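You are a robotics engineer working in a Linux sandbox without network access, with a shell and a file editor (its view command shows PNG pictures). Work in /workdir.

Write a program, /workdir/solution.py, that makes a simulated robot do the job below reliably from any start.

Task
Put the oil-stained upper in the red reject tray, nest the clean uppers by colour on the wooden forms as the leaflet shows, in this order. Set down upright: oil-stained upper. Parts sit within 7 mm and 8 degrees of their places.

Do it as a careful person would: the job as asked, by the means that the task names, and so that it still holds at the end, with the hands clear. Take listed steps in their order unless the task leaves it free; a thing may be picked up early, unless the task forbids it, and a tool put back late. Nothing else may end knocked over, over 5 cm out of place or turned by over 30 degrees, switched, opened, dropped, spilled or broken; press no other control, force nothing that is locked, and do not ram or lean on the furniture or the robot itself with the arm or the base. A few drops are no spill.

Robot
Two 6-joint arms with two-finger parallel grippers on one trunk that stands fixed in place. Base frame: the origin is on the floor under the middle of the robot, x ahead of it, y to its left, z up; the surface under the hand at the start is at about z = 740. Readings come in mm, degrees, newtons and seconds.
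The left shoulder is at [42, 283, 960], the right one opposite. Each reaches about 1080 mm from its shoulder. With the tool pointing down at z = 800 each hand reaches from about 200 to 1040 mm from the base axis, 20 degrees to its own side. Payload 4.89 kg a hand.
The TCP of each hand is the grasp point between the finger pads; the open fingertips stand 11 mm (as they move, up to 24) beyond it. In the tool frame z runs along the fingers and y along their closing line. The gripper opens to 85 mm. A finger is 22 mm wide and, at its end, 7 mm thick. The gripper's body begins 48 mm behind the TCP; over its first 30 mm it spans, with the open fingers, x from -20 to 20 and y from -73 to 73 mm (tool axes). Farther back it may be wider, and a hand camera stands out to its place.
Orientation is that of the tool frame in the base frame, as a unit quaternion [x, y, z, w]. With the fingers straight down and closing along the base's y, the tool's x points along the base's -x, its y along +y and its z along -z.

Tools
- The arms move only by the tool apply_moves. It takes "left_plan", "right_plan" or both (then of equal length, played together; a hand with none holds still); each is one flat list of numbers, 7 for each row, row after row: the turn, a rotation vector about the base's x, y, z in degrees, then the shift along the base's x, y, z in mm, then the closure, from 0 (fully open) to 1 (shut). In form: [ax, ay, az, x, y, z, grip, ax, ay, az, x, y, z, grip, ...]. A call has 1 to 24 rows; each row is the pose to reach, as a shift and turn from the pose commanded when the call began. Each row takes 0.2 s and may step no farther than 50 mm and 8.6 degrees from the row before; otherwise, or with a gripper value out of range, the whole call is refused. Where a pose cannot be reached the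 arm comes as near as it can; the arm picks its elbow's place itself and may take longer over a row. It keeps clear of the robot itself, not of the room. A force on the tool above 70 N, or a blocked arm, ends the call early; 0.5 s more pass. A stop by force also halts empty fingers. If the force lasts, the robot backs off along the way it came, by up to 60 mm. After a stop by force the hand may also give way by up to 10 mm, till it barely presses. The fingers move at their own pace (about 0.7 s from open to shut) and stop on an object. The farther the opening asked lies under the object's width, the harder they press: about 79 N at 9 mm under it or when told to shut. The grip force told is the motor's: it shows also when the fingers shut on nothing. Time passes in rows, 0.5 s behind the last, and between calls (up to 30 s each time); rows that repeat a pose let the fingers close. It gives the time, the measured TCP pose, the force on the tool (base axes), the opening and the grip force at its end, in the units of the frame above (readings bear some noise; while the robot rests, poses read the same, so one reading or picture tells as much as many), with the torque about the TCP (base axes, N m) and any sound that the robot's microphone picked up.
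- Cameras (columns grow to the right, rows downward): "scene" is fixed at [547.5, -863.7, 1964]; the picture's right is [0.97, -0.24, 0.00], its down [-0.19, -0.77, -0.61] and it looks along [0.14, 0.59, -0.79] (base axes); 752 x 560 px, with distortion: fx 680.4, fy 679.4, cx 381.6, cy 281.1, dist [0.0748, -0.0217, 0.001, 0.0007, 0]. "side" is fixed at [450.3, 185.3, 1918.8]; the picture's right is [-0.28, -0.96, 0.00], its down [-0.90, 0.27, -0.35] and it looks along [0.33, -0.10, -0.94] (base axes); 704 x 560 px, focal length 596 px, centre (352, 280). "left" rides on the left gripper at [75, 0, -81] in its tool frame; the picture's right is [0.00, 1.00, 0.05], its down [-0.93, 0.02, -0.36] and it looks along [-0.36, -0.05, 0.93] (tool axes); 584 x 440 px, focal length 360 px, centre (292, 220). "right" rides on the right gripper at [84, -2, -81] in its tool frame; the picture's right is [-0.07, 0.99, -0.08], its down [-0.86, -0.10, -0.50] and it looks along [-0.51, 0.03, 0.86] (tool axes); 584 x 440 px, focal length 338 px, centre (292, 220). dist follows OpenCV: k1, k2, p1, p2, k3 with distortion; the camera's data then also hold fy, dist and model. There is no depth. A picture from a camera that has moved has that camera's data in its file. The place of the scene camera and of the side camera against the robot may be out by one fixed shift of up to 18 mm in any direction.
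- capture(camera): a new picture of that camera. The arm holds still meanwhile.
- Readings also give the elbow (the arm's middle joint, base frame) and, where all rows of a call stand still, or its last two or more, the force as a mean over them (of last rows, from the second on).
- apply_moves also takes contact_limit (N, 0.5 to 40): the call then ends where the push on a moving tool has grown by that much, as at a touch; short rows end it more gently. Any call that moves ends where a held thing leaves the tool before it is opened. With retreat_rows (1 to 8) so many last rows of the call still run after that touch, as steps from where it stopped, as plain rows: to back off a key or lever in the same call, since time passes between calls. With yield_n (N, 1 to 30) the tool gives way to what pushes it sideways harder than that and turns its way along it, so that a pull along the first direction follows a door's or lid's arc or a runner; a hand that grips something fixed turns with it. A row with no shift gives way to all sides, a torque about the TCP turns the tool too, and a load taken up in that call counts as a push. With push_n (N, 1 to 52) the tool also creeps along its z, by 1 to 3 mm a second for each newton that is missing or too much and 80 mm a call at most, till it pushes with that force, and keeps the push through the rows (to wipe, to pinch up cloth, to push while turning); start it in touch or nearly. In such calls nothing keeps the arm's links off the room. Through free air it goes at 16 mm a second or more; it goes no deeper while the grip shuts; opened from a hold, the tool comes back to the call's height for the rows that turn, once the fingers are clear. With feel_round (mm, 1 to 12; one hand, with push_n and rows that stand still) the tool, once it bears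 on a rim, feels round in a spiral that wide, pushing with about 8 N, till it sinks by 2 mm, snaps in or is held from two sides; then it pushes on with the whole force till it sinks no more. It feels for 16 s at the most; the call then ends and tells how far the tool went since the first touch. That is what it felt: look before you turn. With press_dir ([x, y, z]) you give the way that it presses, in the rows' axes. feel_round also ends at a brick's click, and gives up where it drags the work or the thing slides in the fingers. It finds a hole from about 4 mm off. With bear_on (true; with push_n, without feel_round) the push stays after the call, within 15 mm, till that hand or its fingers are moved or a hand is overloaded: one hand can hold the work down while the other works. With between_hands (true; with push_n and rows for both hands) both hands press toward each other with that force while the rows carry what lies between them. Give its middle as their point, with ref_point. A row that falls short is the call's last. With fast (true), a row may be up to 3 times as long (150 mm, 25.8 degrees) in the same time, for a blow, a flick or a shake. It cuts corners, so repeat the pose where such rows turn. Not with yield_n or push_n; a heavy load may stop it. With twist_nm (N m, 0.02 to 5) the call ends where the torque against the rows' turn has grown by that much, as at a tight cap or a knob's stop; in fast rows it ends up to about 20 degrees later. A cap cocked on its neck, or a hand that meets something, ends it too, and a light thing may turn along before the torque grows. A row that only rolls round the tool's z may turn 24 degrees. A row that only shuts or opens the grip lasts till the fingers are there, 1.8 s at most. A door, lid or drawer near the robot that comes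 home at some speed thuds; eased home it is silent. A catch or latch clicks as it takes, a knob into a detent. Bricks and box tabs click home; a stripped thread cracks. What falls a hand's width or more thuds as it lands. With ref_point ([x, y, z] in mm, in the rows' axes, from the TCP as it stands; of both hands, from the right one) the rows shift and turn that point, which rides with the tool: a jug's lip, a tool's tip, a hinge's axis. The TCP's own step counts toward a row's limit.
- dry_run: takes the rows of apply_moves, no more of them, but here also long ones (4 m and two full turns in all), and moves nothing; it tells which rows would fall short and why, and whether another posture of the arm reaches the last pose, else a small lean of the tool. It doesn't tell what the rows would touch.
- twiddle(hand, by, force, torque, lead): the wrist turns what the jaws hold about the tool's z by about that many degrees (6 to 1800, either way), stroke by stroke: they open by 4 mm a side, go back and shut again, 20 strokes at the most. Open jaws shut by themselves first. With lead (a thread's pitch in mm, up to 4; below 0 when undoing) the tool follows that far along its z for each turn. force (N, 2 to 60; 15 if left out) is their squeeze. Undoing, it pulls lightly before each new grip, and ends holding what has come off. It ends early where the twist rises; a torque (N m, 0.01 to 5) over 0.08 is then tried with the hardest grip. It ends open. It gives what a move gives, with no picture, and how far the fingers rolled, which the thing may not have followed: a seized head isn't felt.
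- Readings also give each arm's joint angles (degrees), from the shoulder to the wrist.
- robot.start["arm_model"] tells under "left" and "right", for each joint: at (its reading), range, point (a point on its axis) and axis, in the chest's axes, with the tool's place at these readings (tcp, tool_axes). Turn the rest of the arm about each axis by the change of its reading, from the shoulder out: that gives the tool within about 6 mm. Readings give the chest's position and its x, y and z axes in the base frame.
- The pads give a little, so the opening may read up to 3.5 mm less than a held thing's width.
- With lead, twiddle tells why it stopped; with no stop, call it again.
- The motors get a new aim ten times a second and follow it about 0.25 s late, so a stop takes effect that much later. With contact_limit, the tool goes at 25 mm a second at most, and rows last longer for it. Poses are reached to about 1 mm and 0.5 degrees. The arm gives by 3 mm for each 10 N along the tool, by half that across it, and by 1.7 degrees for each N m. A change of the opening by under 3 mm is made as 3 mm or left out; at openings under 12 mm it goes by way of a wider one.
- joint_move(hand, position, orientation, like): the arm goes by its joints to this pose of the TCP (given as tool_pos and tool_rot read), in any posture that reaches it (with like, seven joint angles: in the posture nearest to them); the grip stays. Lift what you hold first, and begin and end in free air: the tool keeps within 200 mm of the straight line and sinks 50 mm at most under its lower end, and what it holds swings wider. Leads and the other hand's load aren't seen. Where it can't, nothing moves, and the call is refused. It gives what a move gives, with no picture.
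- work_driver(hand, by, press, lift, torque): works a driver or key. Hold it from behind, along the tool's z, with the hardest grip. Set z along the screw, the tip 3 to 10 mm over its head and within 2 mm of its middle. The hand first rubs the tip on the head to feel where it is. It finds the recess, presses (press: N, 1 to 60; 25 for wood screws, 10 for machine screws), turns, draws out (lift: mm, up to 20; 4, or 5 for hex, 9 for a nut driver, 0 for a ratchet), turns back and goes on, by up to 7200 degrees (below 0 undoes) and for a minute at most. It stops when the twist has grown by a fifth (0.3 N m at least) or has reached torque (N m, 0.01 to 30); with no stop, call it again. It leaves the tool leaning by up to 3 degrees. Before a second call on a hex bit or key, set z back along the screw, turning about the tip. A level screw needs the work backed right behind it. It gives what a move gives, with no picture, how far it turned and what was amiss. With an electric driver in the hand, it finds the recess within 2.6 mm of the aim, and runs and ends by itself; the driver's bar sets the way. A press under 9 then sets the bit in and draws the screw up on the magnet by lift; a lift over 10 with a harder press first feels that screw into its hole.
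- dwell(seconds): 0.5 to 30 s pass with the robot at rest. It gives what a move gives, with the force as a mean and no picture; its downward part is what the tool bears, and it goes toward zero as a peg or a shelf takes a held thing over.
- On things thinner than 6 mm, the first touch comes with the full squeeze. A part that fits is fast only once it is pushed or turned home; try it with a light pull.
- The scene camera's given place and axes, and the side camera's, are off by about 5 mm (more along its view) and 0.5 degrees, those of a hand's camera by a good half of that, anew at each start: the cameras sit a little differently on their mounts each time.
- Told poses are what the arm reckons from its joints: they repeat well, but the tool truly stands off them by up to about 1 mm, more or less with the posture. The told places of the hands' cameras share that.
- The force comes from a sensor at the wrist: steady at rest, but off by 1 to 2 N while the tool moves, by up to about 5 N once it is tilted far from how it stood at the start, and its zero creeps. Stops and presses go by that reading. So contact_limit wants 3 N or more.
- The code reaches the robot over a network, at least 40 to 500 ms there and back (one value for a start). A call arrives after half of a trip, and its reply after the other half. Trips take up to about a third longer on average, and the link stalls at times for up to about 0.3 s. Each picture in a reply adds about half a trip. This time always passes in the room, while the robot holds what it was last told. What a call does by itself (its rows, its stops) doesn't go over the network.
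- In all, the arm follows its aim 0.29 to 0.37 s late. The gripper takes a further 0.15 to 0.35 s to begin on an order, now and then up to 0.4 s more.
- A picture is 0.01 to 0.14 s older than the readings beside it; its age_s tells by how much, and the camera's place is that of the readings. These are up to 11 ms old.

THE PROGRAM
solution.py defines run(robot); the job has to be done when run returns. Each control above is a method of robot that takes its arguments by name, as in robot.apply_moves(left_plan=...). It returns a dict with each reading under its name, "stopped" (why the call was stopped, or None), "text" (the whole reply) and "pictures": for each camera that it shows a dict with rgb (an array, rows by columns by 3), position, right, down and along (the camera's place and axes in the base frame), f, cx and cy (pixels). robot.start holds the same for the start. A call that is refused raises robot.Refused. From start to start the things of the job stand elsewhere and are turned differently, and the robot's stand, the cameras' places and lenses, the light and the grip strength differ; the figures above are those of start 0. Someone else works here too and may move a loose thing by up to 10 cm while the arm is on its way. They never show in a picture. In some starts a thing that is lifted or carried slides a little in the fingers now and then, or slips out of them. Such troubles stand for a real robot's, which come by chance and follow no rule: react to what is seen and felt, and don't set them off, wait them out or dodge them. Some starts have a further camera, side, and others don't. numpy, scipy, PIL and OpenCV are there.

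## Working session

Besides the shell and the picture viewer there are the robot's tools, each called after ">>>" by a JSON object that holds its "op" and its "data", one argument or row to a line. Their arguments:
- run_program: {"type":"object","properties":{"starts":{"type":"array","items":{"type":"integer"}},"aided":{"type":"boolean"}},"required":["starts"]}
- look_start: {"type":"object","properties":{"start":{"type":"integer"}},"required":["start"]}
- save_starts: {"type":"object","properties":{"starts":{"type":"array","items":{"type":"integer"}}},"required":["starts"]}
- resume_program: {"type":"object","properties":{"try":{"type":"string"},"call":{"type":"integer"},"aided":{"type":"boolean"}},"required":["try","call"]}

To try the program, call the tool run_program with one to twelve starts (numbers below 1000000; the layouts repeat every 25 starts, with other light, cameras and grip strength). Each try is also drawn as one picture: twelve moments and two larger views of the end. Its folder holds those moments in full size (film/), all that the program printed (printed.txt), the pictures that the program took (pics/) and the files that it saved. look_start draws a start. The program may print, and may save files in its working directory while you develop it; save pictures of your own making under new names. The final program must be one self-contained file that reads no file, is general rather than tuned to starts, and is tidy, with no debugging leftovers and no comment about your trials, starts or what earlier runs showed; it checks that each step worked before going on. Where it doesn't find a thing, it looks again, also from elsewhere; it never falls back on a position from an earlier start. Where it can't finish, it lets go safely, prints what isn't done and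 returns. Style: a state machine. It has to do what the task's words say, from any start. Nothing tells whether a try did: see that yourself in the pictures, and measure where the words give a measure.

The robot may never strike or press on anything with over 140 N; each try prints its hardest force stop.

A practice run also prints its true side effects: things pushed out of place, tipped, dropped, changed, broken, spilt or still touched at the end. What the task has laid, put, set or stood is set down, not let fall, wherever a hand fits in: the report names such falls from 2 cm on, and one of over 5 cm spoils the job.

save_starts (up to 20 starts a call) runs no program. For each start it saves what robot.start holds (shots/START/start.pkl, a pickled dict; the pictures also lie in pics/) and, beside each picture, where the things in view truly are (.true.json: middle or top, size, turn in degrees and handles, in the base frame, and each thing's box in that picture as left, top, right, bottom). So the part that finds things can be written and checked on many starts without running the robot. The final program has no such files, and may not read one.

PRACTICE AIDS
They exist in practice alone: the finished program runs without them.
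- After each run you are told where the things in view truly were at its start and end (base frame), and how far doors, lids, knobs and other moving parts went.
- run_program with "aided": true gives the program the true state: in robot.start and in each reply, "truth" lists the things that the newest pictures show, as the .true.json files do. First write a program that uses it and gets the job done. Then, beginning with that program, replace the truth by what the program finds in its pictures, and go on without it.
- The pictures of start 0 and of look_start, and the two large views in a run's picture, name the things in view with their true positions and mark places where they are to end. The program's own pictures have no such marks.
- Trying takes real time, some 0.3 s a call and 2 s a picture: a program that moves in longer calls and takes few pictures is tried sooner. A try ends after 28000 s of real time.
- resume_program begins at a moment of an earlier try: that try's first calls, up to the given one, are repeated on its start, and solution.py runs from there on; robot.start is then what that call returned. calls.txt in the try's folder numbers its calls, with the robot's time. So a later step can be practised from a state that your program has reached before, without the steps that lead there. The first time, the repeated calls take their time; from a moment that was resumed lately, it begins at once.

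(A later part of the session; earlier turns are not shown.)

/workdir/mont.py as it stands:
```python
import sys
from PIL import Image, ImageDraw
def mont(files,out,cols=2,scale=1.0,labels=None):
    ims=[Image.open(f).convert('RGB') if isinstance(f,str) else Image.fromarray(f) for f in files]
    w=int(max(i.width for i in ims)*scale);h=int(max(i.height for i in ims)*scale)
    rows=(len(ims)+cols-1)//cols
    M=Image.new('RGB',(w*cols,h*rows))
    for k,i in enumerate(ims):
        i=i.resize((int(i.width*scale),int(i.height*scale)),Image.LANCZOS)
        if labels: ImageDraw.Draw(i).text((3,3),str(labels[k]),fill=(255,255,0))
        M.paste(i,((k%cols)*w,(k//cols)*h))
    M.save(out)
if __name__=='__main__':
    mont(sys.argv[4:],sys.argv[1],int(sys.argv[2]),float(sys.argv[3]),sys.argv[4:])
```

```bash
cd /workdir; cat > tr.py <<'E'
import json,glob,pickle
def truth(n):
    T={}
    for f in glob.glob(f'shots/{n}/pics/*.true.json'):
        for t in json.load(open(f))['things']:
            T[(t['name'],tuple(t.get('centre',t.get('top',[]))))]=t
    return list(T.values())
def start(n): return pickle.load(open(f'shots/{n}/start.pkl','rb'))
if __name__=='__main__':
  N={'oil-stained upper':'OIL','red reject tray':'TRAY','small brown upper':'b','small black upper':'k'}
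  others=[]
  for n in range(25):
    s=start(n);T=truth(n)
    print(n,len(s['pictures']),s['left_tool_pos'],s['right_tool_pos'],len(T), sorted({(N.get(t['name']),tuple(t['size'])) for t in T if t['name'] in N and 'tray' not in t['name'] and 'black' not in t['name']}), [t['foot_top_z'] for t in T if 'oil' in t['name']])
    print('   ',' '.join(f"{N[t['name']]}({t.get('centre',t.get('top'))[0]:.0f},{t.get('centre',t.get('top'))[1]:.0f},{t.get('yaw',999):.0f})" for t in T if t['name'] in N))
    others+=[(n,t) for t in T if t['name'] not in N]
  for o in others[:12]: print(o)
E
python3 tr.py
```

```text
0 4 [513.2, 225.1, 1084.5] [561.0, -291.6, 1067.2] 11 [('OIL', (154.0, 96.0, 101.0)), ('b', (149.0, 94.0, 97.0))] [[740.0, 841.0]]
    OIL(1049,-221,-165) TRAY(884,-442,100) b(623,-96,-127) b(844,218,-178) b(886,-136,8) b(627,151,103) b(836,575,148) k(896,443,7) k(613,489,74) k(616,321,-176) k(708,-303,170)
1 4 [436.3, 545.4, 1018.3] [485.6, -379.8, 1041.3] 11 [('OIL', (154.0, 96.0, 101.0)), ('b', (160.0, 101.0, 104.0))] [[738.0, 838.0]]
    OIL(1032,-338,18) TRAY(844,-514,95) b(791,-317,168) b(874,220,15) b(928,-219,13) b(850,338,-2) b(578,-201,76) k(891,465,155) k(625,410,-150) k(572,233,-26) k(581,21,-80)
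2 4 [630.0, 145.8, 1016.7] [545.3, -342.4, 1067.5] 12 [('OIL', (158.0, 98.0, 103.0)), ('b', (157.0, 99.0, 102.0))] [[736.0, 839.0]]
    OIL(642,-424,-3) TRAY(646,-604,80) b(636,82,20) b(718,378,111) b(798,-328,-19) b(797,-494,168) b(769,234,-23) k(996,325,-171) k(945,204,-4) k(847,86,157) k(589,-248,177) TRAY(646,-604,-100)
3 4 [520.5, 208.2, 1126.1] [575.8, -144.0, 1047.7] 11 [('OIL', (157.0, 98.0, 103.0)), ('b', (160.0, 101.0, 105.0))] [[749.0, 852.0]]
    OIL(520,67,8) TRAY(878,-444,100) b(795,242,45) b(601,536,17) b(928,-150,3) b(952,-272,23) b(779,571,97) k(715,-180,-1) k(774,-316,2) k(506,329,-19) k(800,409,30)
4 4 [551.3, 101.9, 1049.8] [655.5, -452.4, 1018.5] 13 [('OIL', (159.0, 99.0, 104.0)), ('b', (150.0, 95.0, 98.0))] [[732.0, 836.0]]
    OIL(541,171,30) TRAY(756,-566,95) b(831,260,169) b(592,407,49) b(822,-397,-16) b(796,118,41) b(573,-93,138) k(778,-254,0) k(595,-402,159) k(794,427,15) k(531,-283,31) TRAY(756,-566,-85)
5 4 [655.1, 356.9, 1106.1] [583.6, -231.7, 1096.2] 12 [('OIL', (155.0, 97.0, 102.0)), ('b', (152.0, 96.0, 99.0))] [[747.0, 849.0]]
    OIL(831,583,124) TRAY(731,-417,105) b(907,-109,12) b(525,519,160) b(705,-118,26) b(978,-304,19) b(818,276,26) k(590,172,-144) k(836,443,-176) k(570,359,-3) k(746,-265,-179) TRAY(731,-417,-75)
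6 4 [625.4, 204.3, 1018.4] [579.5, -207.1, 1060.6] 11 [('OIL', (153.0, 95.0, 100.0)), ('b', (156.0, 99.0, 102.0))] [[741.0, 841.0]]
    OIL(685,-273,29) TRAY(849,-441,99) b(670,103,-26) b(714,565,146) b(952,-152,-9) b(963,214,13) b(892,569,-121) k(632,-58,171) k(968,390,8) k(678,410,-34) k(944,-274,-5)
7 4 [541.7, 145.1, 1018.0] [508.0, -409.1, 1019.7] 11 [('OIL', (155.0, 97.0, 102.0)), ('b', (155.0, 98.0, 101.0))] [[746.0, 847.0]]
    OIL(648,227,92) TRAY(830,-675,71) b(712,36,-77) b(808,152,-12) b(887,-424,-4) b(1001,147,-5) b(1115,263,-24) k(702,-512,176) k(636,-224,116) k(901,18,7) k(885,-550,-23)
8 4 [459.9, 430.8, 1013.0] [553.5, -88.7, 1095.5] 11 [('OIL', (150.0, 93.0, 98.0)), ('b', (148.0, 93.0, 97.0))] [[731.0, 829.0]]
    OIL(877,-48,-168) TRAY(796,-352,91) b(638,373,-110) b(929,-166,24) b(591,179,21) b(907,453,19) b(846,303,169) k(707,-51,123) k(1005,649,115) k(656,-204,19) k(746,655,178)
9 4 [606.3, 257.0, 1094.4] [509.8, -232.9, 1005.4] 12 [('OIL', (154.0, 96.0, 101.0)), ('b', (152.0, 96.0, 100.0))] [[731.0, 832.0]]
    OIL(560,-274,-32) TRAY(706,-459,99) b(550,144,20) b(908,-288,-4) b(820,-153,-134) b(981,383,1) b(974,508,11) k(540,561,-168) k(746,210,-16) k(556,335,95) k(493,-12,-48) TRAY(706,-459,-81)
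10 4 [551.2, 274.4, 1074.9] [603.5, -234.8, 1108.9] 11 [('OIL', (155.0, 97.0, 102.0)), ('b', (158.0, 99.0, 103.0))] [[744.0, 845.0]]
    OIL(742,294,-113) TRAY(614,-650,89) b(493,-117,-159) b(820,-538,172) b(609,161,2) b(581,-494,-9) b(878,288,74) k(498,-334,-97) k(812,10,-18) k(747,-362,-14) k(881,128,-20)
11 4 [480.4, 287.7, 1107.7] [627.0, -202.4, 1059.9] 12 [('OIL', (152.0, 95.0, 100.0)), ('b', (159.0, 100.0, 104.0))] [[739.0, 839.0]]
    OIL(930,467,-11) TRAY(812,-378,119) b(684,-13,-20) b(613,241,-39) b(889,-89,-169) b(808,300,-5) b(781,587,113) k(702,-225,169) k(587,584,33) k(669,417,14) k(1059,-213,4) TRAY(812,-378,-61)
12 4 [651.7, 328.4, 1090.8] [676.6, -222.3, 1038.9] 12 [('OIL', (158.0, 99.0, 104.0)), ('b', (149.0, 94.0, 97.0))] [[745.0, 849.0]]
    OIL(569,273,-167) TRAY(785,-517,88) b(817,188,21) b(731,-332,172) b(1017,-304,-13) b(524,-131,-32) b(580,125,-143) k(795,351,21) k(608,468,111) k(864,-175,175) k(898,505,-96) TRAY(785,-517,-92)
13 4 [556.7, 69.1, 1092.3] [589.3, -409.2, 1118.6] 12 [('OIL', (150.0, 93.0, 98.0)), ('b', (153.0, 96.0, 100.0))] [[747.0, 845.0]]
    OIL(931,-412,-180) TRAY(715,-566,97) b(609,-432,170) b(614,387,61) b(796,-291,-1) b(619,-219,83) b(894,384,-62) k(543,226,160) k(802,84,10) k(920,239,179) k(603,3,-110) TRAY(715,-566,-83)
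14 4 [562.0, 201.3, 1018.8] [516.8, -216.9, 1104.4] 12 [('OIL', (157.0, 98.0, 102.0)), ('b', (153.0, 97.0, 100.0))] [[745.0, 847.0]]
    OIL(1004,311,-155) TRAY(531,-459,87) b(506,115,-101) b(620,526,88) b(834,-377,16) b(800,169,-20) b(1049,471,140) k(785,-244,161) k(605,-314,159) k(542,-95,25) k(754,353,-41) TRAY(531,-459,-93)
15 4 [560.5, 6.4, 1055.4] [540.6, -513.4, 1051.9] 12 [('OIL', (149.0, 93.0, 98.0)), ('b', (153.0, 97.0, 100.0))] [[746.0, 844.0]]
    OIL(883,-46,-5) TRAY(639,-679,69) b(643,33,31) b(582,-239,-81) b(857,-511,176) b(981,85,-11) b(774,136,-178) k(833,246,-5) k(529,-409,148) k(1053,218,-43) k(790,-390,171) TRAY(639,-679,-111)
16 4 [609.7, 461.4, 1105.9] [588.3, -98.6, 1031.6] 12 [('OIL', (159.0, 99.0, 104.0)), ('b', (156.0, 98.0, 102.0))] [[743.0, 847.0]]
    OIL(655,592,122) TRAY(734,-387,82) b(595,182,-129) b(915,600,-179) b(621,374,5) b(861,428,-14) b(895,-226,-10) k(826,-124,-160) k(787,281,-178) k(613,-197,61) k(582,-26,125) TRAY(734,-387,-98)
17 4 [541.8, 142.7, 1108.9] [669.8, -341.8, 1033.2] 12 [('OIL', (148.0, 92.0, 97.0)), ('b', (158.0, 100.0, 103.0))] [[734.0, 831.0]]
    OIL(571,356,-147) TRAY(771,-533,85) b(916,-280,-176) b(700,-358,-5) b(656,-190,-14) b(976,290,-90) b(915,427,166) k(649,10,-171) k(893,121,-41) k(762,259,-31) k(985,-435,-19) TRAY(771,-533,-95)
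18 4 [596.8, 163.1, 1007.0] [593.3, -416.4, 1062.4] 12 [('OIL', (155.0, 97.0, 102.0)), ('b', (153.0, 96.0, 100.0))] [[732.0, 834.0]]
    OIL(524,-524,-26) TRAY(653,-690,75) b(689,172,11) b(499,-197,-49) b(669,319,-153) b(877,140,9) b(779,1,4) k(790,-380,168) k(989,295,17) k(593,-5,65) k(821,-537,5) TRAY(653,-690,-105)
19 4 [601.7, 137.6, 1103.6] [510.3, -497.2, 1115.8] 12 [('OIL', (149.0, 93.0, 98.0)), ('b', (153.0, 96.0, 100.0))] [[746.0, 844.0]]
    OIL(839,28,-169) TRAY(734,-631,87) b(533,-460,-143) b(520,-237,-165) b(980,310,-160) b(864,175,-21) b(590,-18,-170) k(614,338,-15) k(775,-327,-9) k(565,174,-13) k(808,-467,0) TRAY(734,-631,-93)
20 4 [540.6, 147.1, 1049.2] [633.3, -354.3, 1119.0] 12 [('OIL', (160.0, 100.0, 105.0)), ('b', (149.0, 94.0, 98.0))] [[743.0, 848.0]]
    OIL(947,299,-6) TRAY(789,-508,95) b(681,-172,-9) b(711,437,-2) b(966,-355,11) b(943,138,166) b(674,-303,-48) k(683,109,90) k(939,490,-60) k(757,273,-56) k(915,-215,-13) TRAY(789,-508,-85)
21 4 [644.2, 296.9, 1026.9] [542.4, -273.0, 1066.6] 12 [('OIL', (159.0, 99.0, 104.0)), ('b', (155.0, 98.0, 101.0))] [[749.0, 852.0]]
    OIL(571,-55,-18) TRAY(572,-456,70) b(664,99,34) b(956,194,-17) b(810,-198,-2) b(1101,296,169) b(1093,439,-98) k(833,-383,-26) k(849,469,-92) k(716,233,-9) k(635,-289,-6) TRAY(572,-456,-110)
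22 4 [584.5, 152.2, 1028.6] [630.7, -331.3, 1052.8] 12 [('OIL', (158.0, 99.0, 103.0)), ('b', (156.0, 99.0, 102.0))] [[738.0, 841.0]]
    OIL(618,-376,3) TRAY(749,-520,93) b(611,-151,152) b(437,366,126) b(1015,-324,-179) b(783,338,-4) b(872,511,-26) k(637,130,-143) k(793,186,-7) k(605,253,7) k(848,-210,177) TRAY(749,-520,-87)
23 4 [551.2, 101.4, 1059.7] [591.1, -456.2, 1067.9] 12 [('OIL', (159.0, 99.0, 104.0)), ('b', (152.0, 96.0, 100.0))] [[734.0, 838.0]]
    OIL(621,135,-39) TRAY(594,-636,89) b(568,-89,161) b(608,309,-177) b(775,-371,-35) b(586,-308,111) b(881,-524,-19) k(914,122,0) k(831,-2,-21) k(566,-477,-24) k(839,326,-65) TRAY(594,-636,-91)
24 4 [653.3, 430.9, 1123.8] [545.5, -129.9, 1086.2] 11 [('OIL', (157.0, 98.0, 103.0)), ('b', (155.0, 98.0, 101.0))] [[746.0, 849.0]]
    OIL(561,192,-84) TRAY(721,-391,91) b(560,419,161) b(941,-242,-151) b(649,-228,-156) b(826,-71,-19) b(608,9,148) k(692,583,-25) k(794,303,3) k(825,429,179) k(462,571,-139)
(4, {'name': 'orange t-shirt', 'centre': [712.0, -792.0, 776.0], 'corners': [[564.0, -728.0, 739.0], [612.0, -877.0, 734.0], [788.0, -854.0, 794.0], [782.0, -701.0, 735.0]], 'top_z': 877.0, 'own_corners': [[703.0, -698.0, 736.0], [731.0, -802.0, 734.0], [582.0, -712.0, 744.0], [771.0, -722.0, 733.0]], 'lies_open': 0.12, 'neck': [681.0, -902.0, 736.0]})
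```

```bash
cd /workdir; python3 - <<'E'
from tr import *
import numpy as np
for n in (0,7,21):
    s=start(n)
    print(s['chest position'],s['chest axes'])
    for h in ('left','right'):
        m=s['arm_model'][h]
        print(h,m['at'],m['point'],m['tcp'])
for n in range(25):
    s=start(n)
    from scipy.spatial.transform import Rotation as R
    out=[]
    for h in ('left','right'):
        p=s['pictures'][h];Rt=R.from_quat(s[h+'_tool_rot']).as_matrix()
        out.append((np.round(Rt.T@(p['position']-s[h+'_tool_pos'])).tolist(),np.round(Rt.T@p['along'],2).tolist(),p['f'],'dist' in p))
    if n<10: print(n,out,s['pictures']['scene']['position'],s['pictures']['side']['position'])
E
cat > solution.py <<'E'
import numpy as np, time, pickle
from scipy.spatial.transform import Rotation as Rot
def pose(r,h): return np.array(r[h+'_tool_pos']),Rot.from_quat(r[h+'_tool_rot'])
def down(yaw,tilt=0,az=0):
    R0=Rot.from_euler('z',yaw,degrees=True)*Rot.from_quat([0,1,0,0])
    a=np.radians(az)
    return Rot.from_rotvec(np.radians(tilt)*np.array([np.sin(a),-np.cos(a),0]))*R0
class A:
    def __init__(s,robot):
        s.r=robot;s.cmd={h:pose(robot.start,h) for h in('left','right')};s.g={'left':0,'right':0};s.last=robot.start
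    def go(s,h,p,R,g=None,**kw):
        p0,R0=s.cmd[h];p=np.array(p,float)
        if g is not None:s.g[h]=g
        rv=(R*R0.inv()).as_rotvec(degrees=True)
        n=int(max(1,np.ceil(np.linalg.norm(p-p0)/45),np.ceil(np.linalg.norm(rv)/8)))
        rows=[]
        for i in range(1,n+1): rows+= list(rv*i/n)+list((p-p0)*i/n)+[s.g[h]]
        t=time.time()
        r=s.r.apply_moves(**{h+'_plan':[float(x) for x in rows]},**kw)
        s.cmd[h]=(p,R);s.last=r
        q,Q=pose(r,h)
        print(h,'go',p,'err',np.round(q-p,1),round(np.degrees((Q*R.inv()).magnitude()),2),r['stopped'],list(r['pictures']),r[h+'_joint angles'],'t',r['time_s'],round(time.time()-t,1))
        return r
def run(robot):
    a=A(robot);pics=[]
    def cap(h):
        t=time.time();r=robot.capture(camera=h);pics.append((h,r));print('cap',list(r.keys())[:30] if len(pics)==1 else '',round(time.time()-t,1))
    print([x for x in dir(robot) if not x.startswith('_')])
    r=a.go('right',[600,-450,1080],down(0));print(r['text'])
    a.go('left',[780,60,1000],down(0));cap('left')
    a.go('left',[820,60,920],down(0));cap('left')
    a.go('left',[800,100,1000],down(0,30));cap('left')
    a.go('left',[900,100,1000],down(0,35));cap('left')
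    a.go('left',[900,0,1000],down(0,35));cap('left')
    a.go('left',[700,160,1000],down(0))
    a.go('left',[630,130,900],down(0));cap('left')
    a.go('left',[620,320,900],down(0));cap('left')
    print(robot.dry_run(left_plan=[0,0,0,500,0,0,0])['text'])
    pickle.dump(pics,open('pics.pkl','wb'))
E
```

```text
[-0.0, 0.0, 959.9] [[1.0, 0.0002, 0.0], [-0.0002, 1.0, 0.0], [0.0, 0.0, 1.0]]
left [7.52, -1.69, 0.0, 100.25, 98.56, 90.01, 7.56] [[60.0, 420.0, 0.0], [41.9, 283.2, 0.0], [41.9, 283.2, 0.0], [46.6, 414.7, 424.8], [430.9, 364.0, 366.5], [414.3, 238.1, 366.5], [513.5, 225.0, 266.5]] [513.4, 225.0, 124.4]
right [-0.66, 2.02, 0.0, 99.07, 101.03, 89.96, -0.7] [[60.0, -420.0, 0.0], [61.6, -282.0, 0.0], [61.6, -282.0, 0.0], [75.1, -413.2, 424.7], [459.7, -417.6, 349.3], [461.2, -290.6, 349.3], [561.1, -291.7, 249.2]] [560.9, -291.6, 107.2]
[-0.0, -0.1, 960.1] [[1.0, 0.0, 0.0], [0.0, 1.0, 0.0], [0.0, 0.0, 1.0]]
left [15.74, 8.81, 0.0, 99.0, 107.79, 90.04, 15.78] [[60.0, 420.0, 0.0], [22.6, 287.2, 0.0], [22.6, 287.2, 0.0], [120.8, 395.6, 420.0], [480.0, 294.3, 300.0], [445.5, 172.1, 300.0], [541.8, 145.0, 200.0]] [541.7, 145.2, 58.0]
right [-15.76, -6.08, 0.0, 114.04, 108.05, 90.42, -15.9] [[60.0, -420.0, 0.0], [97.5, -287.2, 0.0], [97.5, -287.2, 0.0], [18.6, -401.0, 422.6], [377.4, -502.3, 301.8], [412.0, -380.1, 301.8], [508.1, -408.0, 201.9]] [508.1, -409.1, 59.9]
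[0.1, -0.1, 960.0] [[1.0, -0.0002, 0.0], [0.0002, 1.0, 0.0], [0.0, 0.0, 1.0]]
left [-1.11, 14.11, 0.0, 91.16, 105.2, 89.95, -1.04] [[60.0, 420.0, 0.0], [62.7, 282.0, 0.0], [62.7, 282.0, 0.0], [163.7, 415.0, 412.2], [541.8, 422.3, 309.0], [544.3, 295.4, 309.0], [644.1, 297.2, 208.9]] [644.0, 297.1, 66.8]
right [1.56, 0.29, 0.0, 100.91, 101.13, 90.02, 1.57] [[60.0, -420.0, 0.0], [56.2, -282.1, 0.0], [56.2, -282.1, 0.0], [62.0, -412.9, 425.0], [446.3, -402.5, 348.8], [442.9, -275.5, 348.8], [542.7, -272.8, 248.7]] [542.5, -272.9, 106.7]
0 [([76.0, -0.0, -80.0], [-0.36, -0.05, 0.93], 360.4, False), ([83.0, -2.0, -82.0], [-0.51, 0.03, 0.86], 338.4, False)] [ 547.5 -863.7 1964. ] [ 450.3  185.3 1918.8]
1 [([81.0, -7.0, -85.0], [-0.46, 0.01, 0.89], 330.8, False), ([75.0, -7.0, -82.0], [-0.41, -0.01, 0.91], 325.7, False)] [ 319.1 -952.7 1894. ] [ 467.9    7.2 1964. ]
2 [([81.0, 2.0, -84.0], [-0.4, 0.04, 0.91], 313.4, False), ([76.0, 1.0, -87.0], [-0.5, 0.03, 0.87], 382.3, False)] [1053.1  505.5 1706.3] [ 479.5   65.9 1930.9]
3 [([82.0, 4.0, -81.0], [-0.38, -0.04, 0.92], 382.9, False), ([75.0, -2.0, -84.0], [-0.51, -0.01, 0.86], 382.9, False)] [ 634.8 -945.4 1457.1] [ 482.8 -316.5 1973.8]
4 [([77.0, 1.0, -85.0], [-0.44, -0.05, 0.9], 357.4, False), ([77.0, 2.0, -84.0], [-0.46, 0.06, 0.88], 325.8, False)] [ 808.5  798.9 1538.4] [ 229.6 -351.4 2287.4]
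5 [([81.0, 3.0, -79.0], [-0.48, 0.03, 0.88], 310.1, False), ([78.0, 4.0, -83.0], [-0.47, 0.02, 0.88], 382.0, False)] [1077.5 -734.9 1483.6] [ 490.  -128.4 1937.4]
6 [([85.0, -1.0, -86.0], [-0.36, 0.06, 0.93], 323.9, False), ([83.0, -6.0, -86.0], [-0.45, 0.03, 0.89], 353.4, False)] [  231.9 -1202.8  2156.7] [ 829.9   23.6 2013.4]
7 [([80.0, 4.0, -83.0], [-0.39, -0.0, 0.92], 344.8, False), ([82.0, 0.0, -85.0], [-0.41, -0.04, 0.91], 347.0, False)] [ 584.  1070.2 1625.8] [ 329.3 -313.9 1936.6]
8 [([82.0, 5.0, -85.0], [-0.5, 0.04, 0.87], 361.9, False), ([81.0, -3.0, -85.0], [-0.38, 0.05, 0.92], 360.9, False)] [ 337.8  826.5 1641.8] [ 885.5  149.8 1970.5]
9 [([76.0, 6.0, -82.0], [-0.37, 0.0, 0.93], 371.6, False), ([85.0, -0.0, -86.0], [-0.48, 0.06, 0.88], 314.0, False)] [ 143.5  809.  1425.7] [ 433.4 -296.6 1900.9]
```

>>> {"op": "run_program", "data": {
  "starts": [0],
  "aided": true
}}

```text
start 0: the program ran to its end; ended at 17 s after 17 calls; force stops 0; side effects: none; picture: runs/003_start0/film.png
truly, at the start (base frame, mm): oil-stained upper middle [1049.0, -221.0, 791.0], turned -165.0 degrees; red reject tray top [884.0, -442.0, 744.0], turned 100.0 degrees; small brown upper middle [623.0, -96.0, 789.0], turned -127.0 degrees; small brown upper middle [844.0, 218.0, 789.0], turned -178.0 degrees; small brown upper middle [886.0, -136.0, 789.0], turned 8.0 degrees; small brown upper middle [627.0, 151.0, 789.0], turned 103.0 degrees; small brown upper middle [836.0, 575.0, 789.0], turned 148.0 degrees; small black upper middle [896.0, 443.0, 789.0], turned 7.0 degrees; small black upper middle [613.0, 489.0, 789.0], turned 74.0 degrees; small black upper middle [616.0, 321.0, 789.0], turned -176.0 degrees; small black upper middle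 [708.0, -303.0, 789.0], turned 170.0 degrees
truly, at the end (base frame, mm): oil-stained upper middle [1049.0, -221.0, 791.0], turned -165.0 degrees; red reject tray top [884.0, -442.0, 744.0], turned 100.0 degrees; small brown upper middle [623.0, -96.0, 789.0], turned -127.0 degrees; small brown upper middle [844.0, 218.0, 789.0], turned -178.0 degrees; small brown upper middle [886.0, -136.0, 789.0], turned 8.0 degrees; small brown upper middle [627.0, 151.0, 789.0], turned 103.0 degrees; small brown upper middle [836.0, 575.0, 789.0], turned 148.0 degrees; small black upper middle [896.0, 443.0, 789.0], turned 7.0 degrees; small black upper middle [613.0, 489.0, 789.0], turned 74.0 degrees; small black upper middle [616.0, 321.0, 789.0], turned -176.0 degrees; small black upper middle [708.0, -303.0, 789.0], turned 170.0 degrees; red reject tray middle [884.0, -442.0, 755.0], turned -80.0 degrees
['Refused', 'start']
right go [ 600. -450. 1080.] err [ 0.4 -0.5  0. ] 0.16 None [] [-17.6, 5.0, 0.0, 94.0, 98.9, 89.9, -17.7] t 1.7 1.2
time_s: 1.7
left_tool_pos: [513.3, 224.9, 1084.5]
left_tool_rot: [0.0, 1.0, 0.0, 0.0]
left_contact_force: [-0.2, -0.1, -0.2]
left_torque: [0.01, -0.03, 0.01]
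left_grip_width: 85.2
left_finger_force: 0.0
left_joint angles: [7.5, -1.7, 0.0, 100.3, 98.6, 90.0, 7.6]
left_elbow: [47.1, 415.0, 1385.3]
right_tool_pos: [600.4, -450.5, 1080.0]
right_tool_rot: [0.0, 1.0, 0.001, -0.001]
right_contact_force: [-0.3, -0.5, -0.2]
right_torque: [0.06, -0.05, 0.0]
right_grip_width: 85.2
right_finger_force: 0.1
right_joint angles: [-17.6, 5.0, 0.0, 94.0, 98.9, 89.9, -17.7]
right_elbow: [98.1, -425.0, 1383.0]
right joints allow a turn about the tool's z of: [190.0, -150.0]
chest position: [0.1, -0.1, 959.9]
chest axes: [[1.0, -0.0001, 0.0], [0.0001, 1.0, 0.0], [0.0, 0.0, 1.0]]
left go [ 780.   60. 1000.] err [-0.1 -0.6  0. ] 0.16 None [] [17.0, 45.4, 0.0, 46.9, 92.1, 90.1, 17.1] t 4.2 1.5
cap ['stopped', 'text', 'taken', 'truth', 'pictures'] 0.5
left go [820.  60. 920.] err [-0.3 -0.2 -0.1] 0.11 None [] [16.2, 53.5, 0.0, 43.9, 97.3, 90.0, 16.2] t 5.6 0.7
cap  0.7
left go [ 800.  100. 1000.] err [ 0.1  0.  -0.1] 0.02 None [] [16.2, 33.6, 0.0, 79.3, 141.9, 98.0, 14.1] t 7.5 1.1
cap  0.6
left go [ 900.  100. 1000.] err [ 0.2 -0.3  0. ] 0.23 None [] [14.5, 45.4, 0.0, 61.8, 141.1, 98.2, 12.1] t 9.1 1.1
cap  0.5
left go [ 900.    0. 1000.] err [-0.3 -0.3 -0.4] 0.14 None [] [21.5, 52.6, 0.0, 48.3, 133.9, 102.2, 18.0] t 10.7 1.0
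cap  0.7
left go [ 700.  160. 1000.] err [-0.1  0.5  0.2] 0.28 None [] [10.9, 27.5, 0.0, 76.5, 104.3, 90.0, 10.8] t 13.1 1.3
left go [630. 130. 900.] err [-0.2 -0.1 -0.2] 0.16 None [] [14.9, 26.2, 0.0, 94.4, 120.7, 90.1, 14.8] t 14.5 0.9
cap  0.5
left go [620. 320. 900.] err [ 0.2 -0.1  0.2] 0.34 None [] [-3.6, 17.8, 0.0, 106.8, 124.6, 89.8, -3.7] t 16.6 1.3
cap  0.8
left hand would fall short: row 1 (row 1: joint 3 at its end (1 is at the shoulder); short by 159.0 mm and 0.0 degrees; no clear posture reaches the last pose from here)
```

```bash
cd /workdir; ls runs/003_start0 runs/003_start0/pics; cat runs/003_start0/calls.txt | head -5; python3 mont.py /tmp/a.png 2 1.3 $(ls runs/003_start0/pics/*left.png | tail -7 | sed 5d)
```

```text
runs/003_start0:
calls.txt
film
film.png
pics
pics.pkl
printed.txt
solution.py

runs/003_start0/pics:
000_left.json
000_left.png
000_right.json
000_right.png
000_scene.json
000_scene.png
000_side.json
000_side.png
003_left.json
003_left.png
006_left.json
006_left.png
008_left.json
008_left.png
010_left.json
010_left.png
013_left.json
013_left.png
016_left.json
016_left.png
019_left.json
019_left.png
1 1.7 s apply_moves
2 4.2 s apply_moves
3 4.3 s capture
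4 5.6 s apply_moves
5 5.8 s capture
```

View /tmp/a.png

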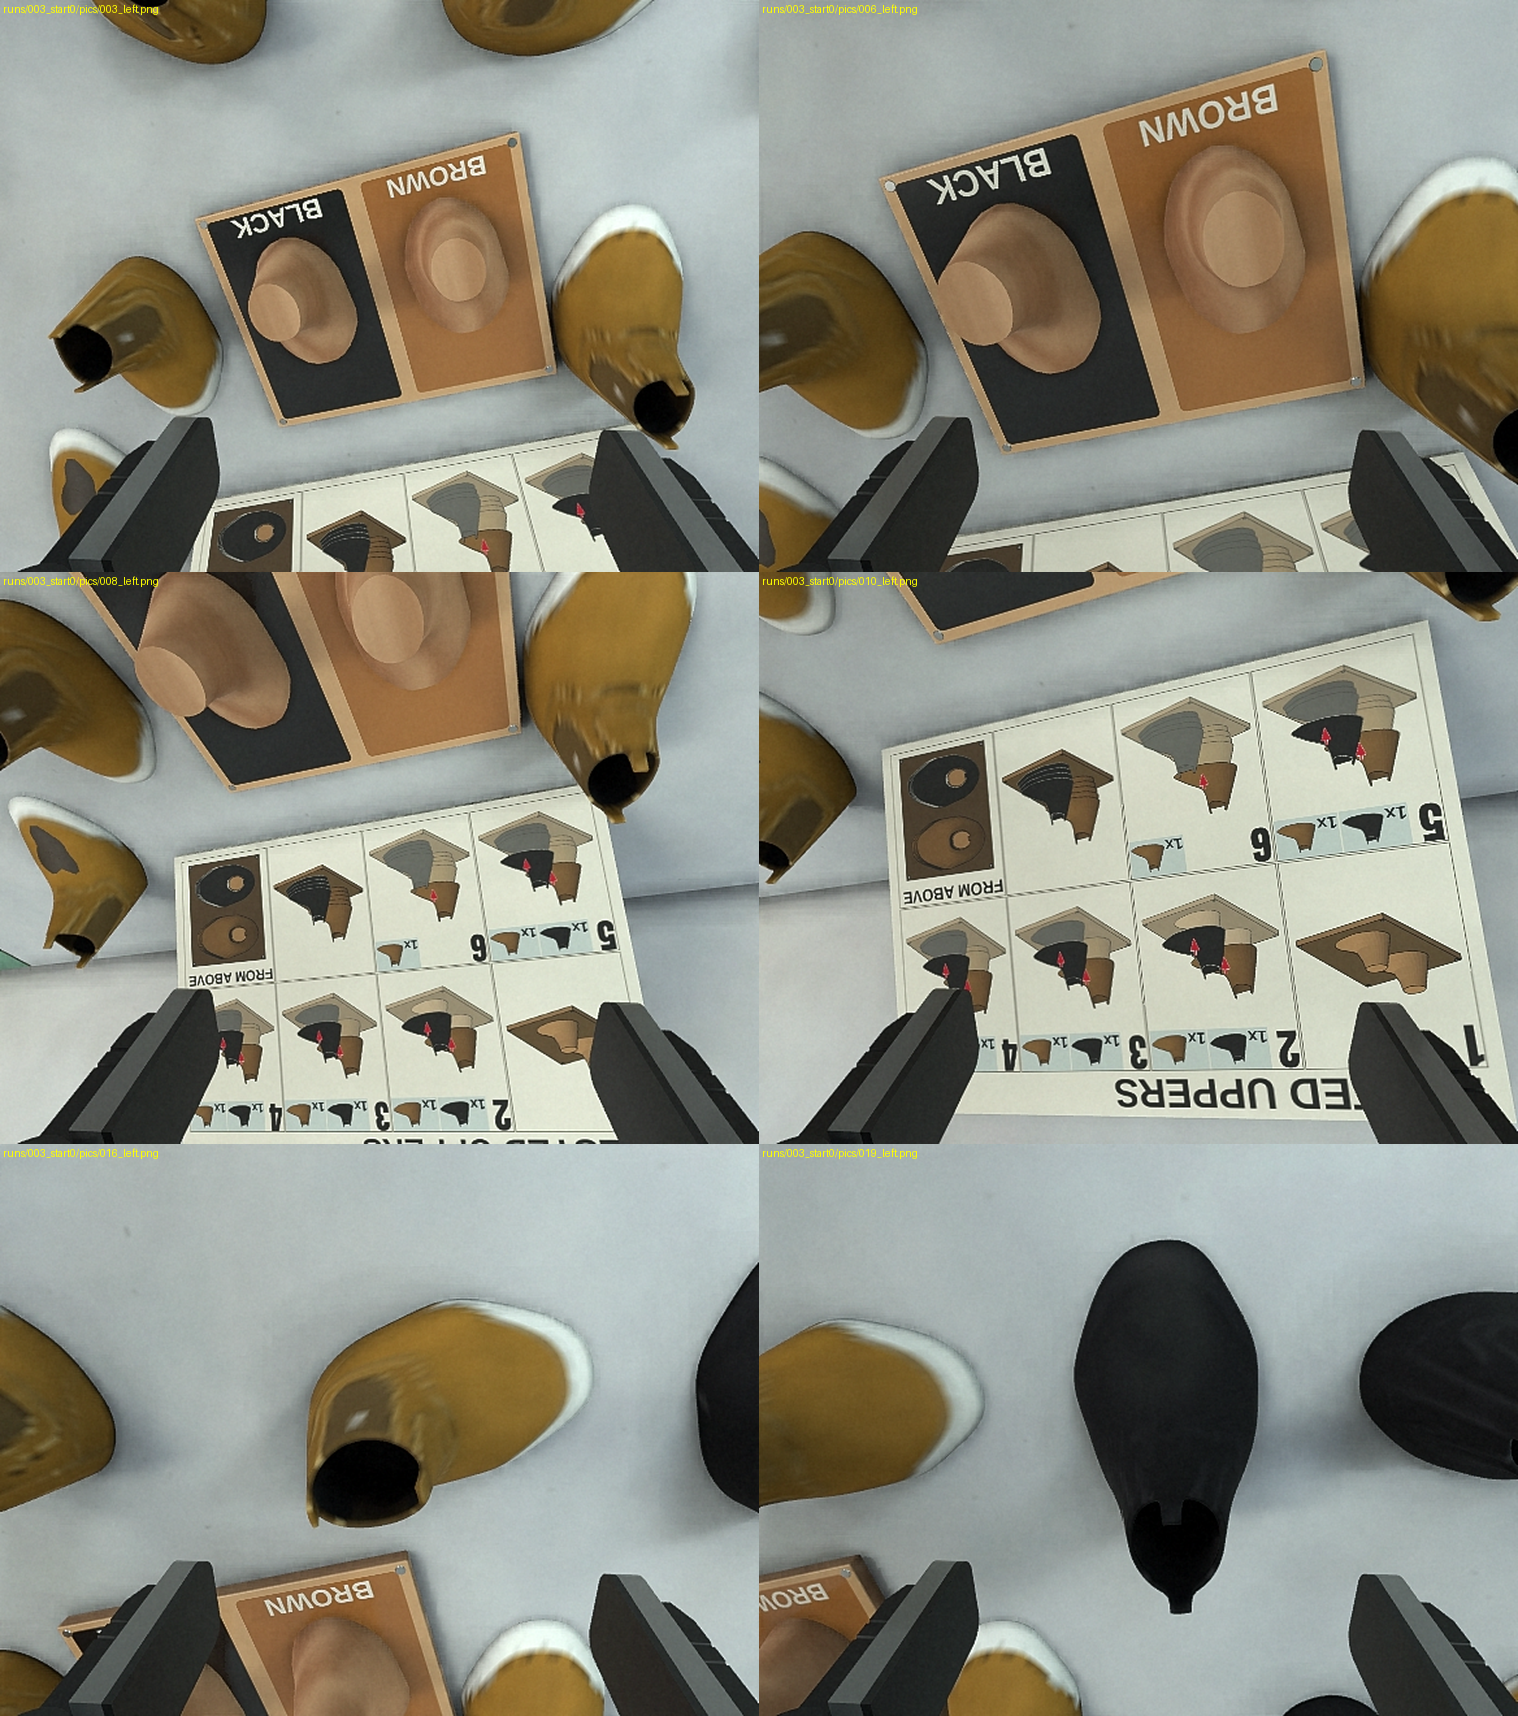

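```bash
cd /workdir; python3 - <<'E'
from PIL import Image
im=Image.open('runs/003_start0/pics/010_left.png').rotate(180).crop((0,20,520,400)).resize((1560,1140),Image.LANCZOS); im.save('/tmp/a.png')
E
cat > kin.py <<'E'
import numpy as np
from scipy.spatial.transform import Rotation as Rot
def down(yaw,tilt=0,az=0):
    R0=Rot.from_euler('z',yaw,degrees=True)*Rot.from_quat([0,1,0,0])
    a=np.radians(az)
    return Rot.from_rotvec(np.radians(tilt)*np.array([np.sin(a),-np.cos(a),0]))*R0
def fk(model,q):
    R=np.eye(3);t=np.zeros(3);pts=[]
    for i in range(7):
        ax=np.array(model['axis'][i]);p=np.array(model['point'][i])
        pts.append(R@p+t)
        if not ax.any():continue
        Ri=Rot.from_rotvec(ax/np.linalg.norm(ax)*np.radians(q[i]-model['at'][i])).as_matrix()
        t=t+R@(p-Ri@p);R=R@Ri
    return R@np.array(model['tcp'])+t,R@np.array(model['tool_axes']).T,pts
if __name__=='__main__':
    from tr import *
    s=start(0)
    for h in('left','right'):
        m=s['arm_model'][h]
        for q in ([0,0,0,0,0,0,0],[0,90,0,0,90,90,0],[0,0,0,90,90,90,0]):
            p,R,pts=fk(m,q);print(h,q,np.round(p,1),np.round(R,3).tolist(),np.round(pts,1).tolist())
    m=s['arm_model']['left']
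    print(fk(m,[21.5, 52.6, 0.0, 48.3, 133.9, 102.2, 18.0])[0]+[0,0,960])
E
python3 kin.py
```

```text
left [0, 0, 0, 0, 0, 0, 0] [159.9  43.9 817. ] [[-1.0, -0.0, 0.0], [-0.0, 0.0, -1.0], [0.0, -1.0, -0.0]] [[60.0, 420.0, 0.0], [60.0, 282.0, 0.0], [60.0, 282.0, 0.0], [59.9, 413.0, 425.0], [59.9, 413.0, 817.0], [59.9, 286.0, 817.0], [160.0, 186.0, 817.0]]
left [0, 90, 0, 0, 90, 90, 0] [ 976.9  286.  -242. ] [[-1.0, -0.0, -0.0], [-0.0, 1.0, 0.0], [0.0, 0.0, -1.0]] [[60.0, 420.0, 0.0], [60.0, 282.0, 0.0], [60.0, 282.0, 0.0], [484.9, 413.0, 0.0], [876.9, 413.1, 0.1], [876.9, 286.1, 0.1], [977.0, 286.0, -99.9]]
left [0, 0, 0, 90, 90, 90, 0] [551.9 286.  182.9] [[-1.0, -0.0, -0.0], [-0.0, 1.0, 0.0], [0.0, 0.0, -1.0]] [[60.0, 420.0, 0.0], [60.0, 282.0, 0.0], [60.0, 282.0, 0.0], [59.9, 413.0, 425.0], [451.9, 413.0, 425.0], [452.0, 286.0, 425.0], [552.0, 286.0, 325.0]]
right [0, 0, 0, 0, 0, 0, 0] [160.  -44.  816.9] [[-1.0, 0.0, -0.0], [-0.0, 0.0, 1.0], [0.0, 1.0, -0.0]] [[60.0, -420.0, 0.0], [60.0, -282.0, 0.0], [60.0, -282.0, 0.0], [60.0, -413.0, 425.0], [60.1, -413.0, 816.9], [60.1, -286.0, 816.9], [160.1, -186.0, 816.9]]
right [0, 90, 0, 0, 90, 90, 0] [ 976.9 -286.  -242. ] [[-1.0, 0.0, 0.0], [0.0, 1.0, -0.0], [-0.0, -0.0, -1.0]] [[60.0, -420.0, 0.0], [60.0, -282.0, 0.0], [60.0, -282.0, 0.0], [485.0, -413.0, -0.0], [876.9, -413.0, -0.0], [877.0, -286.0, -0.0], [977.0, -286.0, -100.0]]
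right [0, 0, 0, 90, 90, 90, 0] [ 552. -286.  183.] [[-1.0, 0.0, 0.0], [0.0, 1.0, -0.0], [-0.0, -0.0, -1.0]] [[60.0, -420.0, 0.0], [60.0, -282.0, 0.0], [60.0, -282.0, 0.0], [60.0, -413.0, 425.0], [452.0, -413.0, 425.0], [452.0, -286.0, 425.0], [552.0, -286.0, 325.0]]
[8.99792454e+02 1.53889912e-01 1.00003594e+03]
```

View /tmp/a.png

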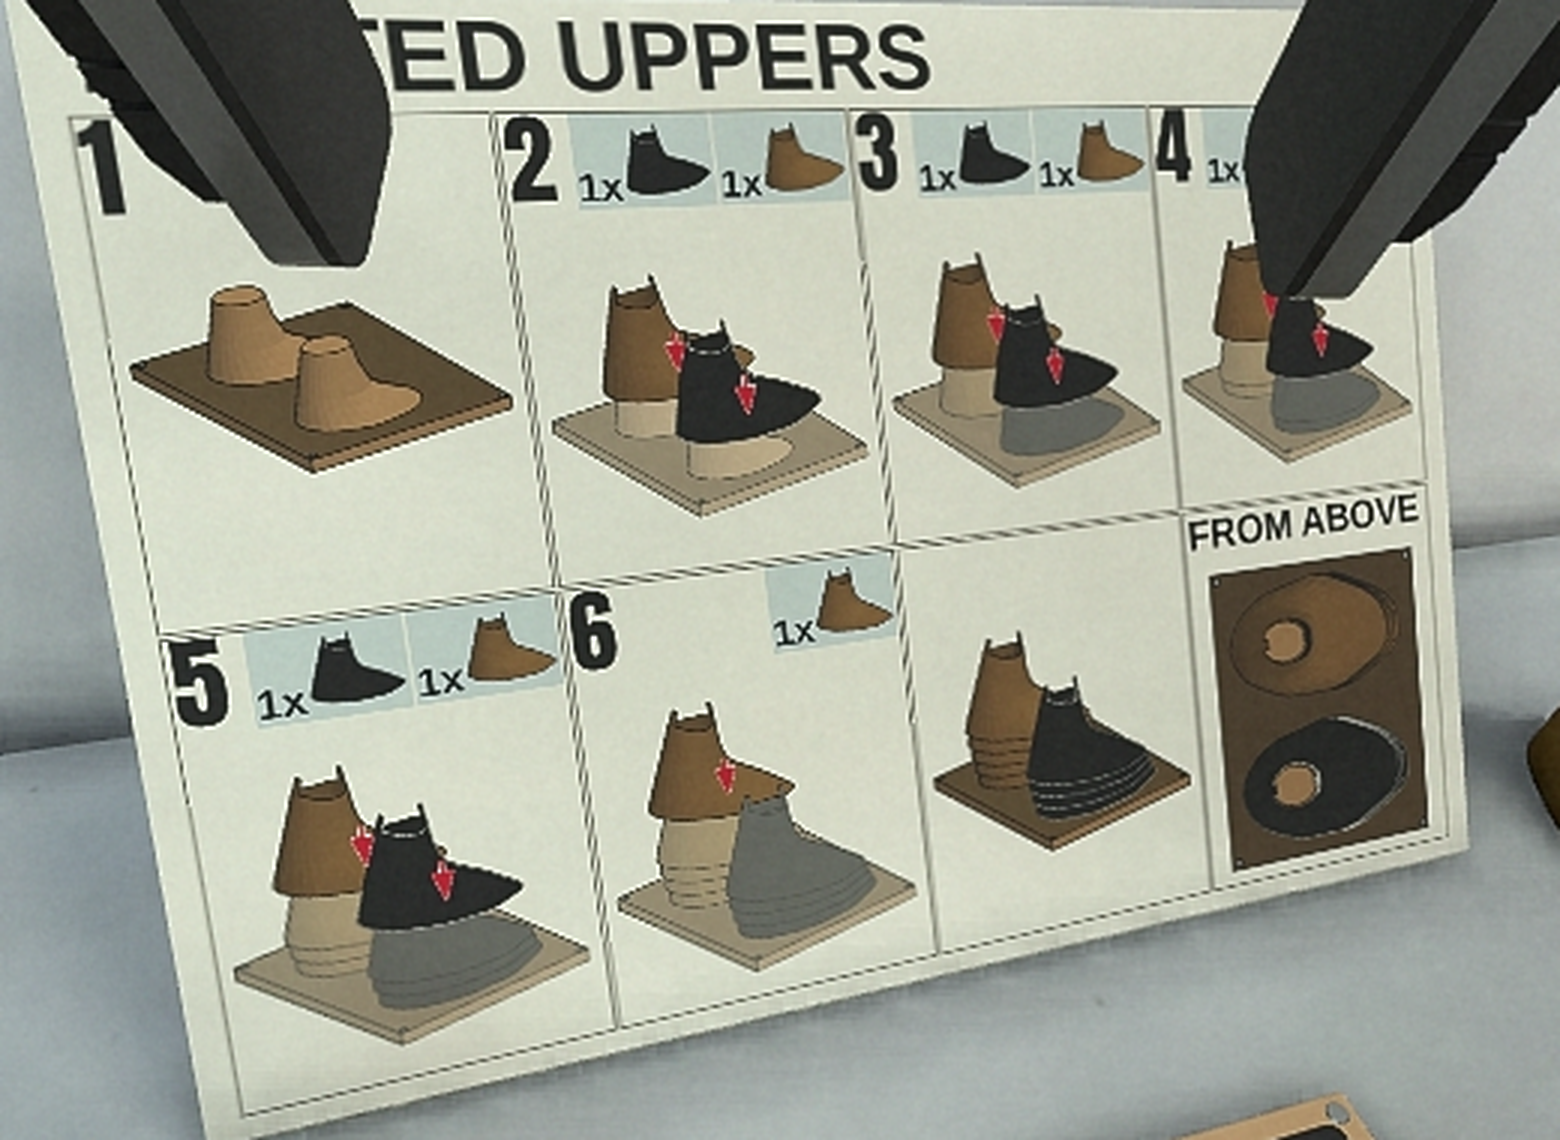

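```bash
cd /workdir; cat > devlib.py <<'E'
import numpy as np, time, pickle
from scipy.spatial.transform import Rotation as Rot
def pose(r,h): return np.array(r[h+'_tool_pos']),Rot.from_quat(r[h+'_tool_rot'])
def down(yaw,tilt=0,az=0):
    R0=Rot.from_euler('z',yaw,degrees=True)*Rot.from_quat([0,1,0,0])
    a=np.radians(az)
    return Rot.from_rotvec(np.radians(tilt)*np.array([np.sin(a),-np.cos(a),0]))*R0
def ik(h,p,R):
    R=R.as_matrix() if isinstance(R,Rot) else R
    m=np.array([1,-1.,1]) if h=='left' else np.ones(3)
    z=R[:,2]*m;x=R[:,0]*m;W=np.array(p)*m-242*z-[60,-420,960]
    r=np.hypot(W[0],W[1]);q1=np.arctan2(W[1],W[0])-np.arcsin(134/r)
    u=np.array([np.cos(q1),np.sin(q1),0]);n=np.array([-u[1],u[0],0])
    q6=np.arccos(z@n);phi=np.arctan2(-z@u,-z[2]);d=u*np.cos(phi)-np.array([0,0,np.sin(phi)])
    a=W@u-100*np.cos(phi);b=W[2]+100*np.sin(phi)
    c=(a*a+b*b-425**2-392**2)/(2*425*392)
    if c>0.9993:return None
    q4=np.arccos(c);q2=np.arctan2(a,b)-np.arctan2(392*np.sin(q4),425+392*np.cos(q4))
    q7=np.arctan2(np.cross(-d,x)@z,-d@x)
    return np.degrees([q1,q2,0,q4,q2+q4-phi,q6,q7])
class A:
    def __init__(s,robot):
        s.r=robot;s.cmd={h:pose(robot.start,h) for h in('left','right')};s.g={'left':0,'right':0};s.last=robot.start;s.pics=[]
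    def go(s,h,p,R,g=None,step=45,hold=0,**kw):
        p0,R0=s.cmd[h];p=np.array(p,float)
        if g is not None:s.g[h]=g
        rv=(R*R0.inv()).as_rotvec(degrees=True)
        n=int(max(1,np.ceil(np.linalg.norm(p-p0)/step),np.ceil(np.linalg.norm(rv)/8)))
        rows=[]
        for i in list(range(1,n+1))+[n]*hold: rows+= list(rv*i/n)+list((p-p0)*i/n)+[s.g[h]]
        r=s.r.apply_moves(**{h+'_plan':[float(x) for x in rows]},**kw)
        s.cmd[h]=(p,R);s.last=r
        q,Q=pose(r,h)
        if r['stopped']: s.cmd[h]=(q,Q)
        print(h,'go',np.round(p,1),'err',np.round(q-p,1),round(np.degrees((Q*R.inv()).magnitude()),2),r['stopped'],'F',r[h+'_contact_force'],r[h+'_torque'],'w',r[h+'_grip_width'],r[h+'_finger_force'],'t',r['time_s'])
        return r
    def cap(s,h,tag=None):
        r=s.r.capture(camera=h);s.pics.append(dict(tag=tag,cam=h,pic=r['pictures'][h],truth=r.get('truth'),read={k:v for k,v in s.last.items() if k not in('pictures','truth')}))
        return r
    def save(s): pickle.dump(s.pics,open('pics.pkl','wb'))
E
cat > e1.py <<'E'
def orbit(a,h,c,tag):
    pc=a.r.start['pictures'][h];p0,R0=pose(a.r.start,h)
    cam=R0.inv().apply(pc['position']-p0);al=R0.inv().apply(pc['along']-0.2*pc['down']);al/=np.linalg.norm(al)
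    for tilt,azs in ((-20,[0]),(10,[-135,-90,-45,0,45,90,135]),(45,[100,65,30,0,-30,-65,-100])):
        for az in azs:
            R=down(az,tilt,az);p=np.array(c)-R.apply(al)*(330 if tilt>40 else 290)-R.apply(cam)
            q=ik(h,p,R)
            if q is None or abs(q[6])>170 or q[3]>160 or p[2]<860: print('skip',tilt,az,p,q);continue
            a.go(h,p,R);print('   ',np.round(q,1),a.last[h+'_joint angles']);a.cap(h,tag)
def run(robot):
    a=A(robot)
    a.go('left',[500,600,1100],down(0))
    a.go('right',[600,-300,1000],down(0))
    # grasp black at (708,-303,170)
    yaw=170;c=np.array([708,-303])-30*np.array([np.cos(np.radians(yaw)),np.sin(np.radians(yaw))])
    a.go('right',[*c,900],down(-10));a.cap('right','pre')
    a.go('right',[*c,820],down(-10),contact_limit=8);a.cap('right','pre')
    a.go('right',[*c,820],down(-10),g=0.55);a.cap('right','grip')
    a.go('right',[*c,820],down(-10),g=0.7);a.cap('right','grip')
    a.go('right',[*c,880],down(-10));r=a.cap('right','held');print([t for t in r['truth'] if 'black' in t['name']]);a.cap('scene','held')
    a.go('right',[600,-350,880],down(90));r=a.cap('right','held');print([t for t in r['truth'] if 'black' in t['name']]);a.cap('scene','held')
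    a.go('right',[600,-350,810],down(90),contact_limit=5);r=a.cap('right','held');print([t for t in r['truth'] if 'black' in t['name']])
    p,R=a.cmd['right'];a.go('right',p,R,g=0)
    a.go('right',[600,-350,950],down(90));r=a.cap('right','down');print([t for t in r['truth'] if 'black' in t['name']])
    a.go('right',[600,-350,950],down(0))
    orbit(a,'right',[600,-380,785],'black')
    a.go('right',[500,-500,1050],down(0))
    a.go('left',[600,150,1000],down(0))
    orbit(a,'left',[627,151,785],'brown')
    a.save()
E
cat devlib.py e1.py > solution.py
```

```text
(no output)
```

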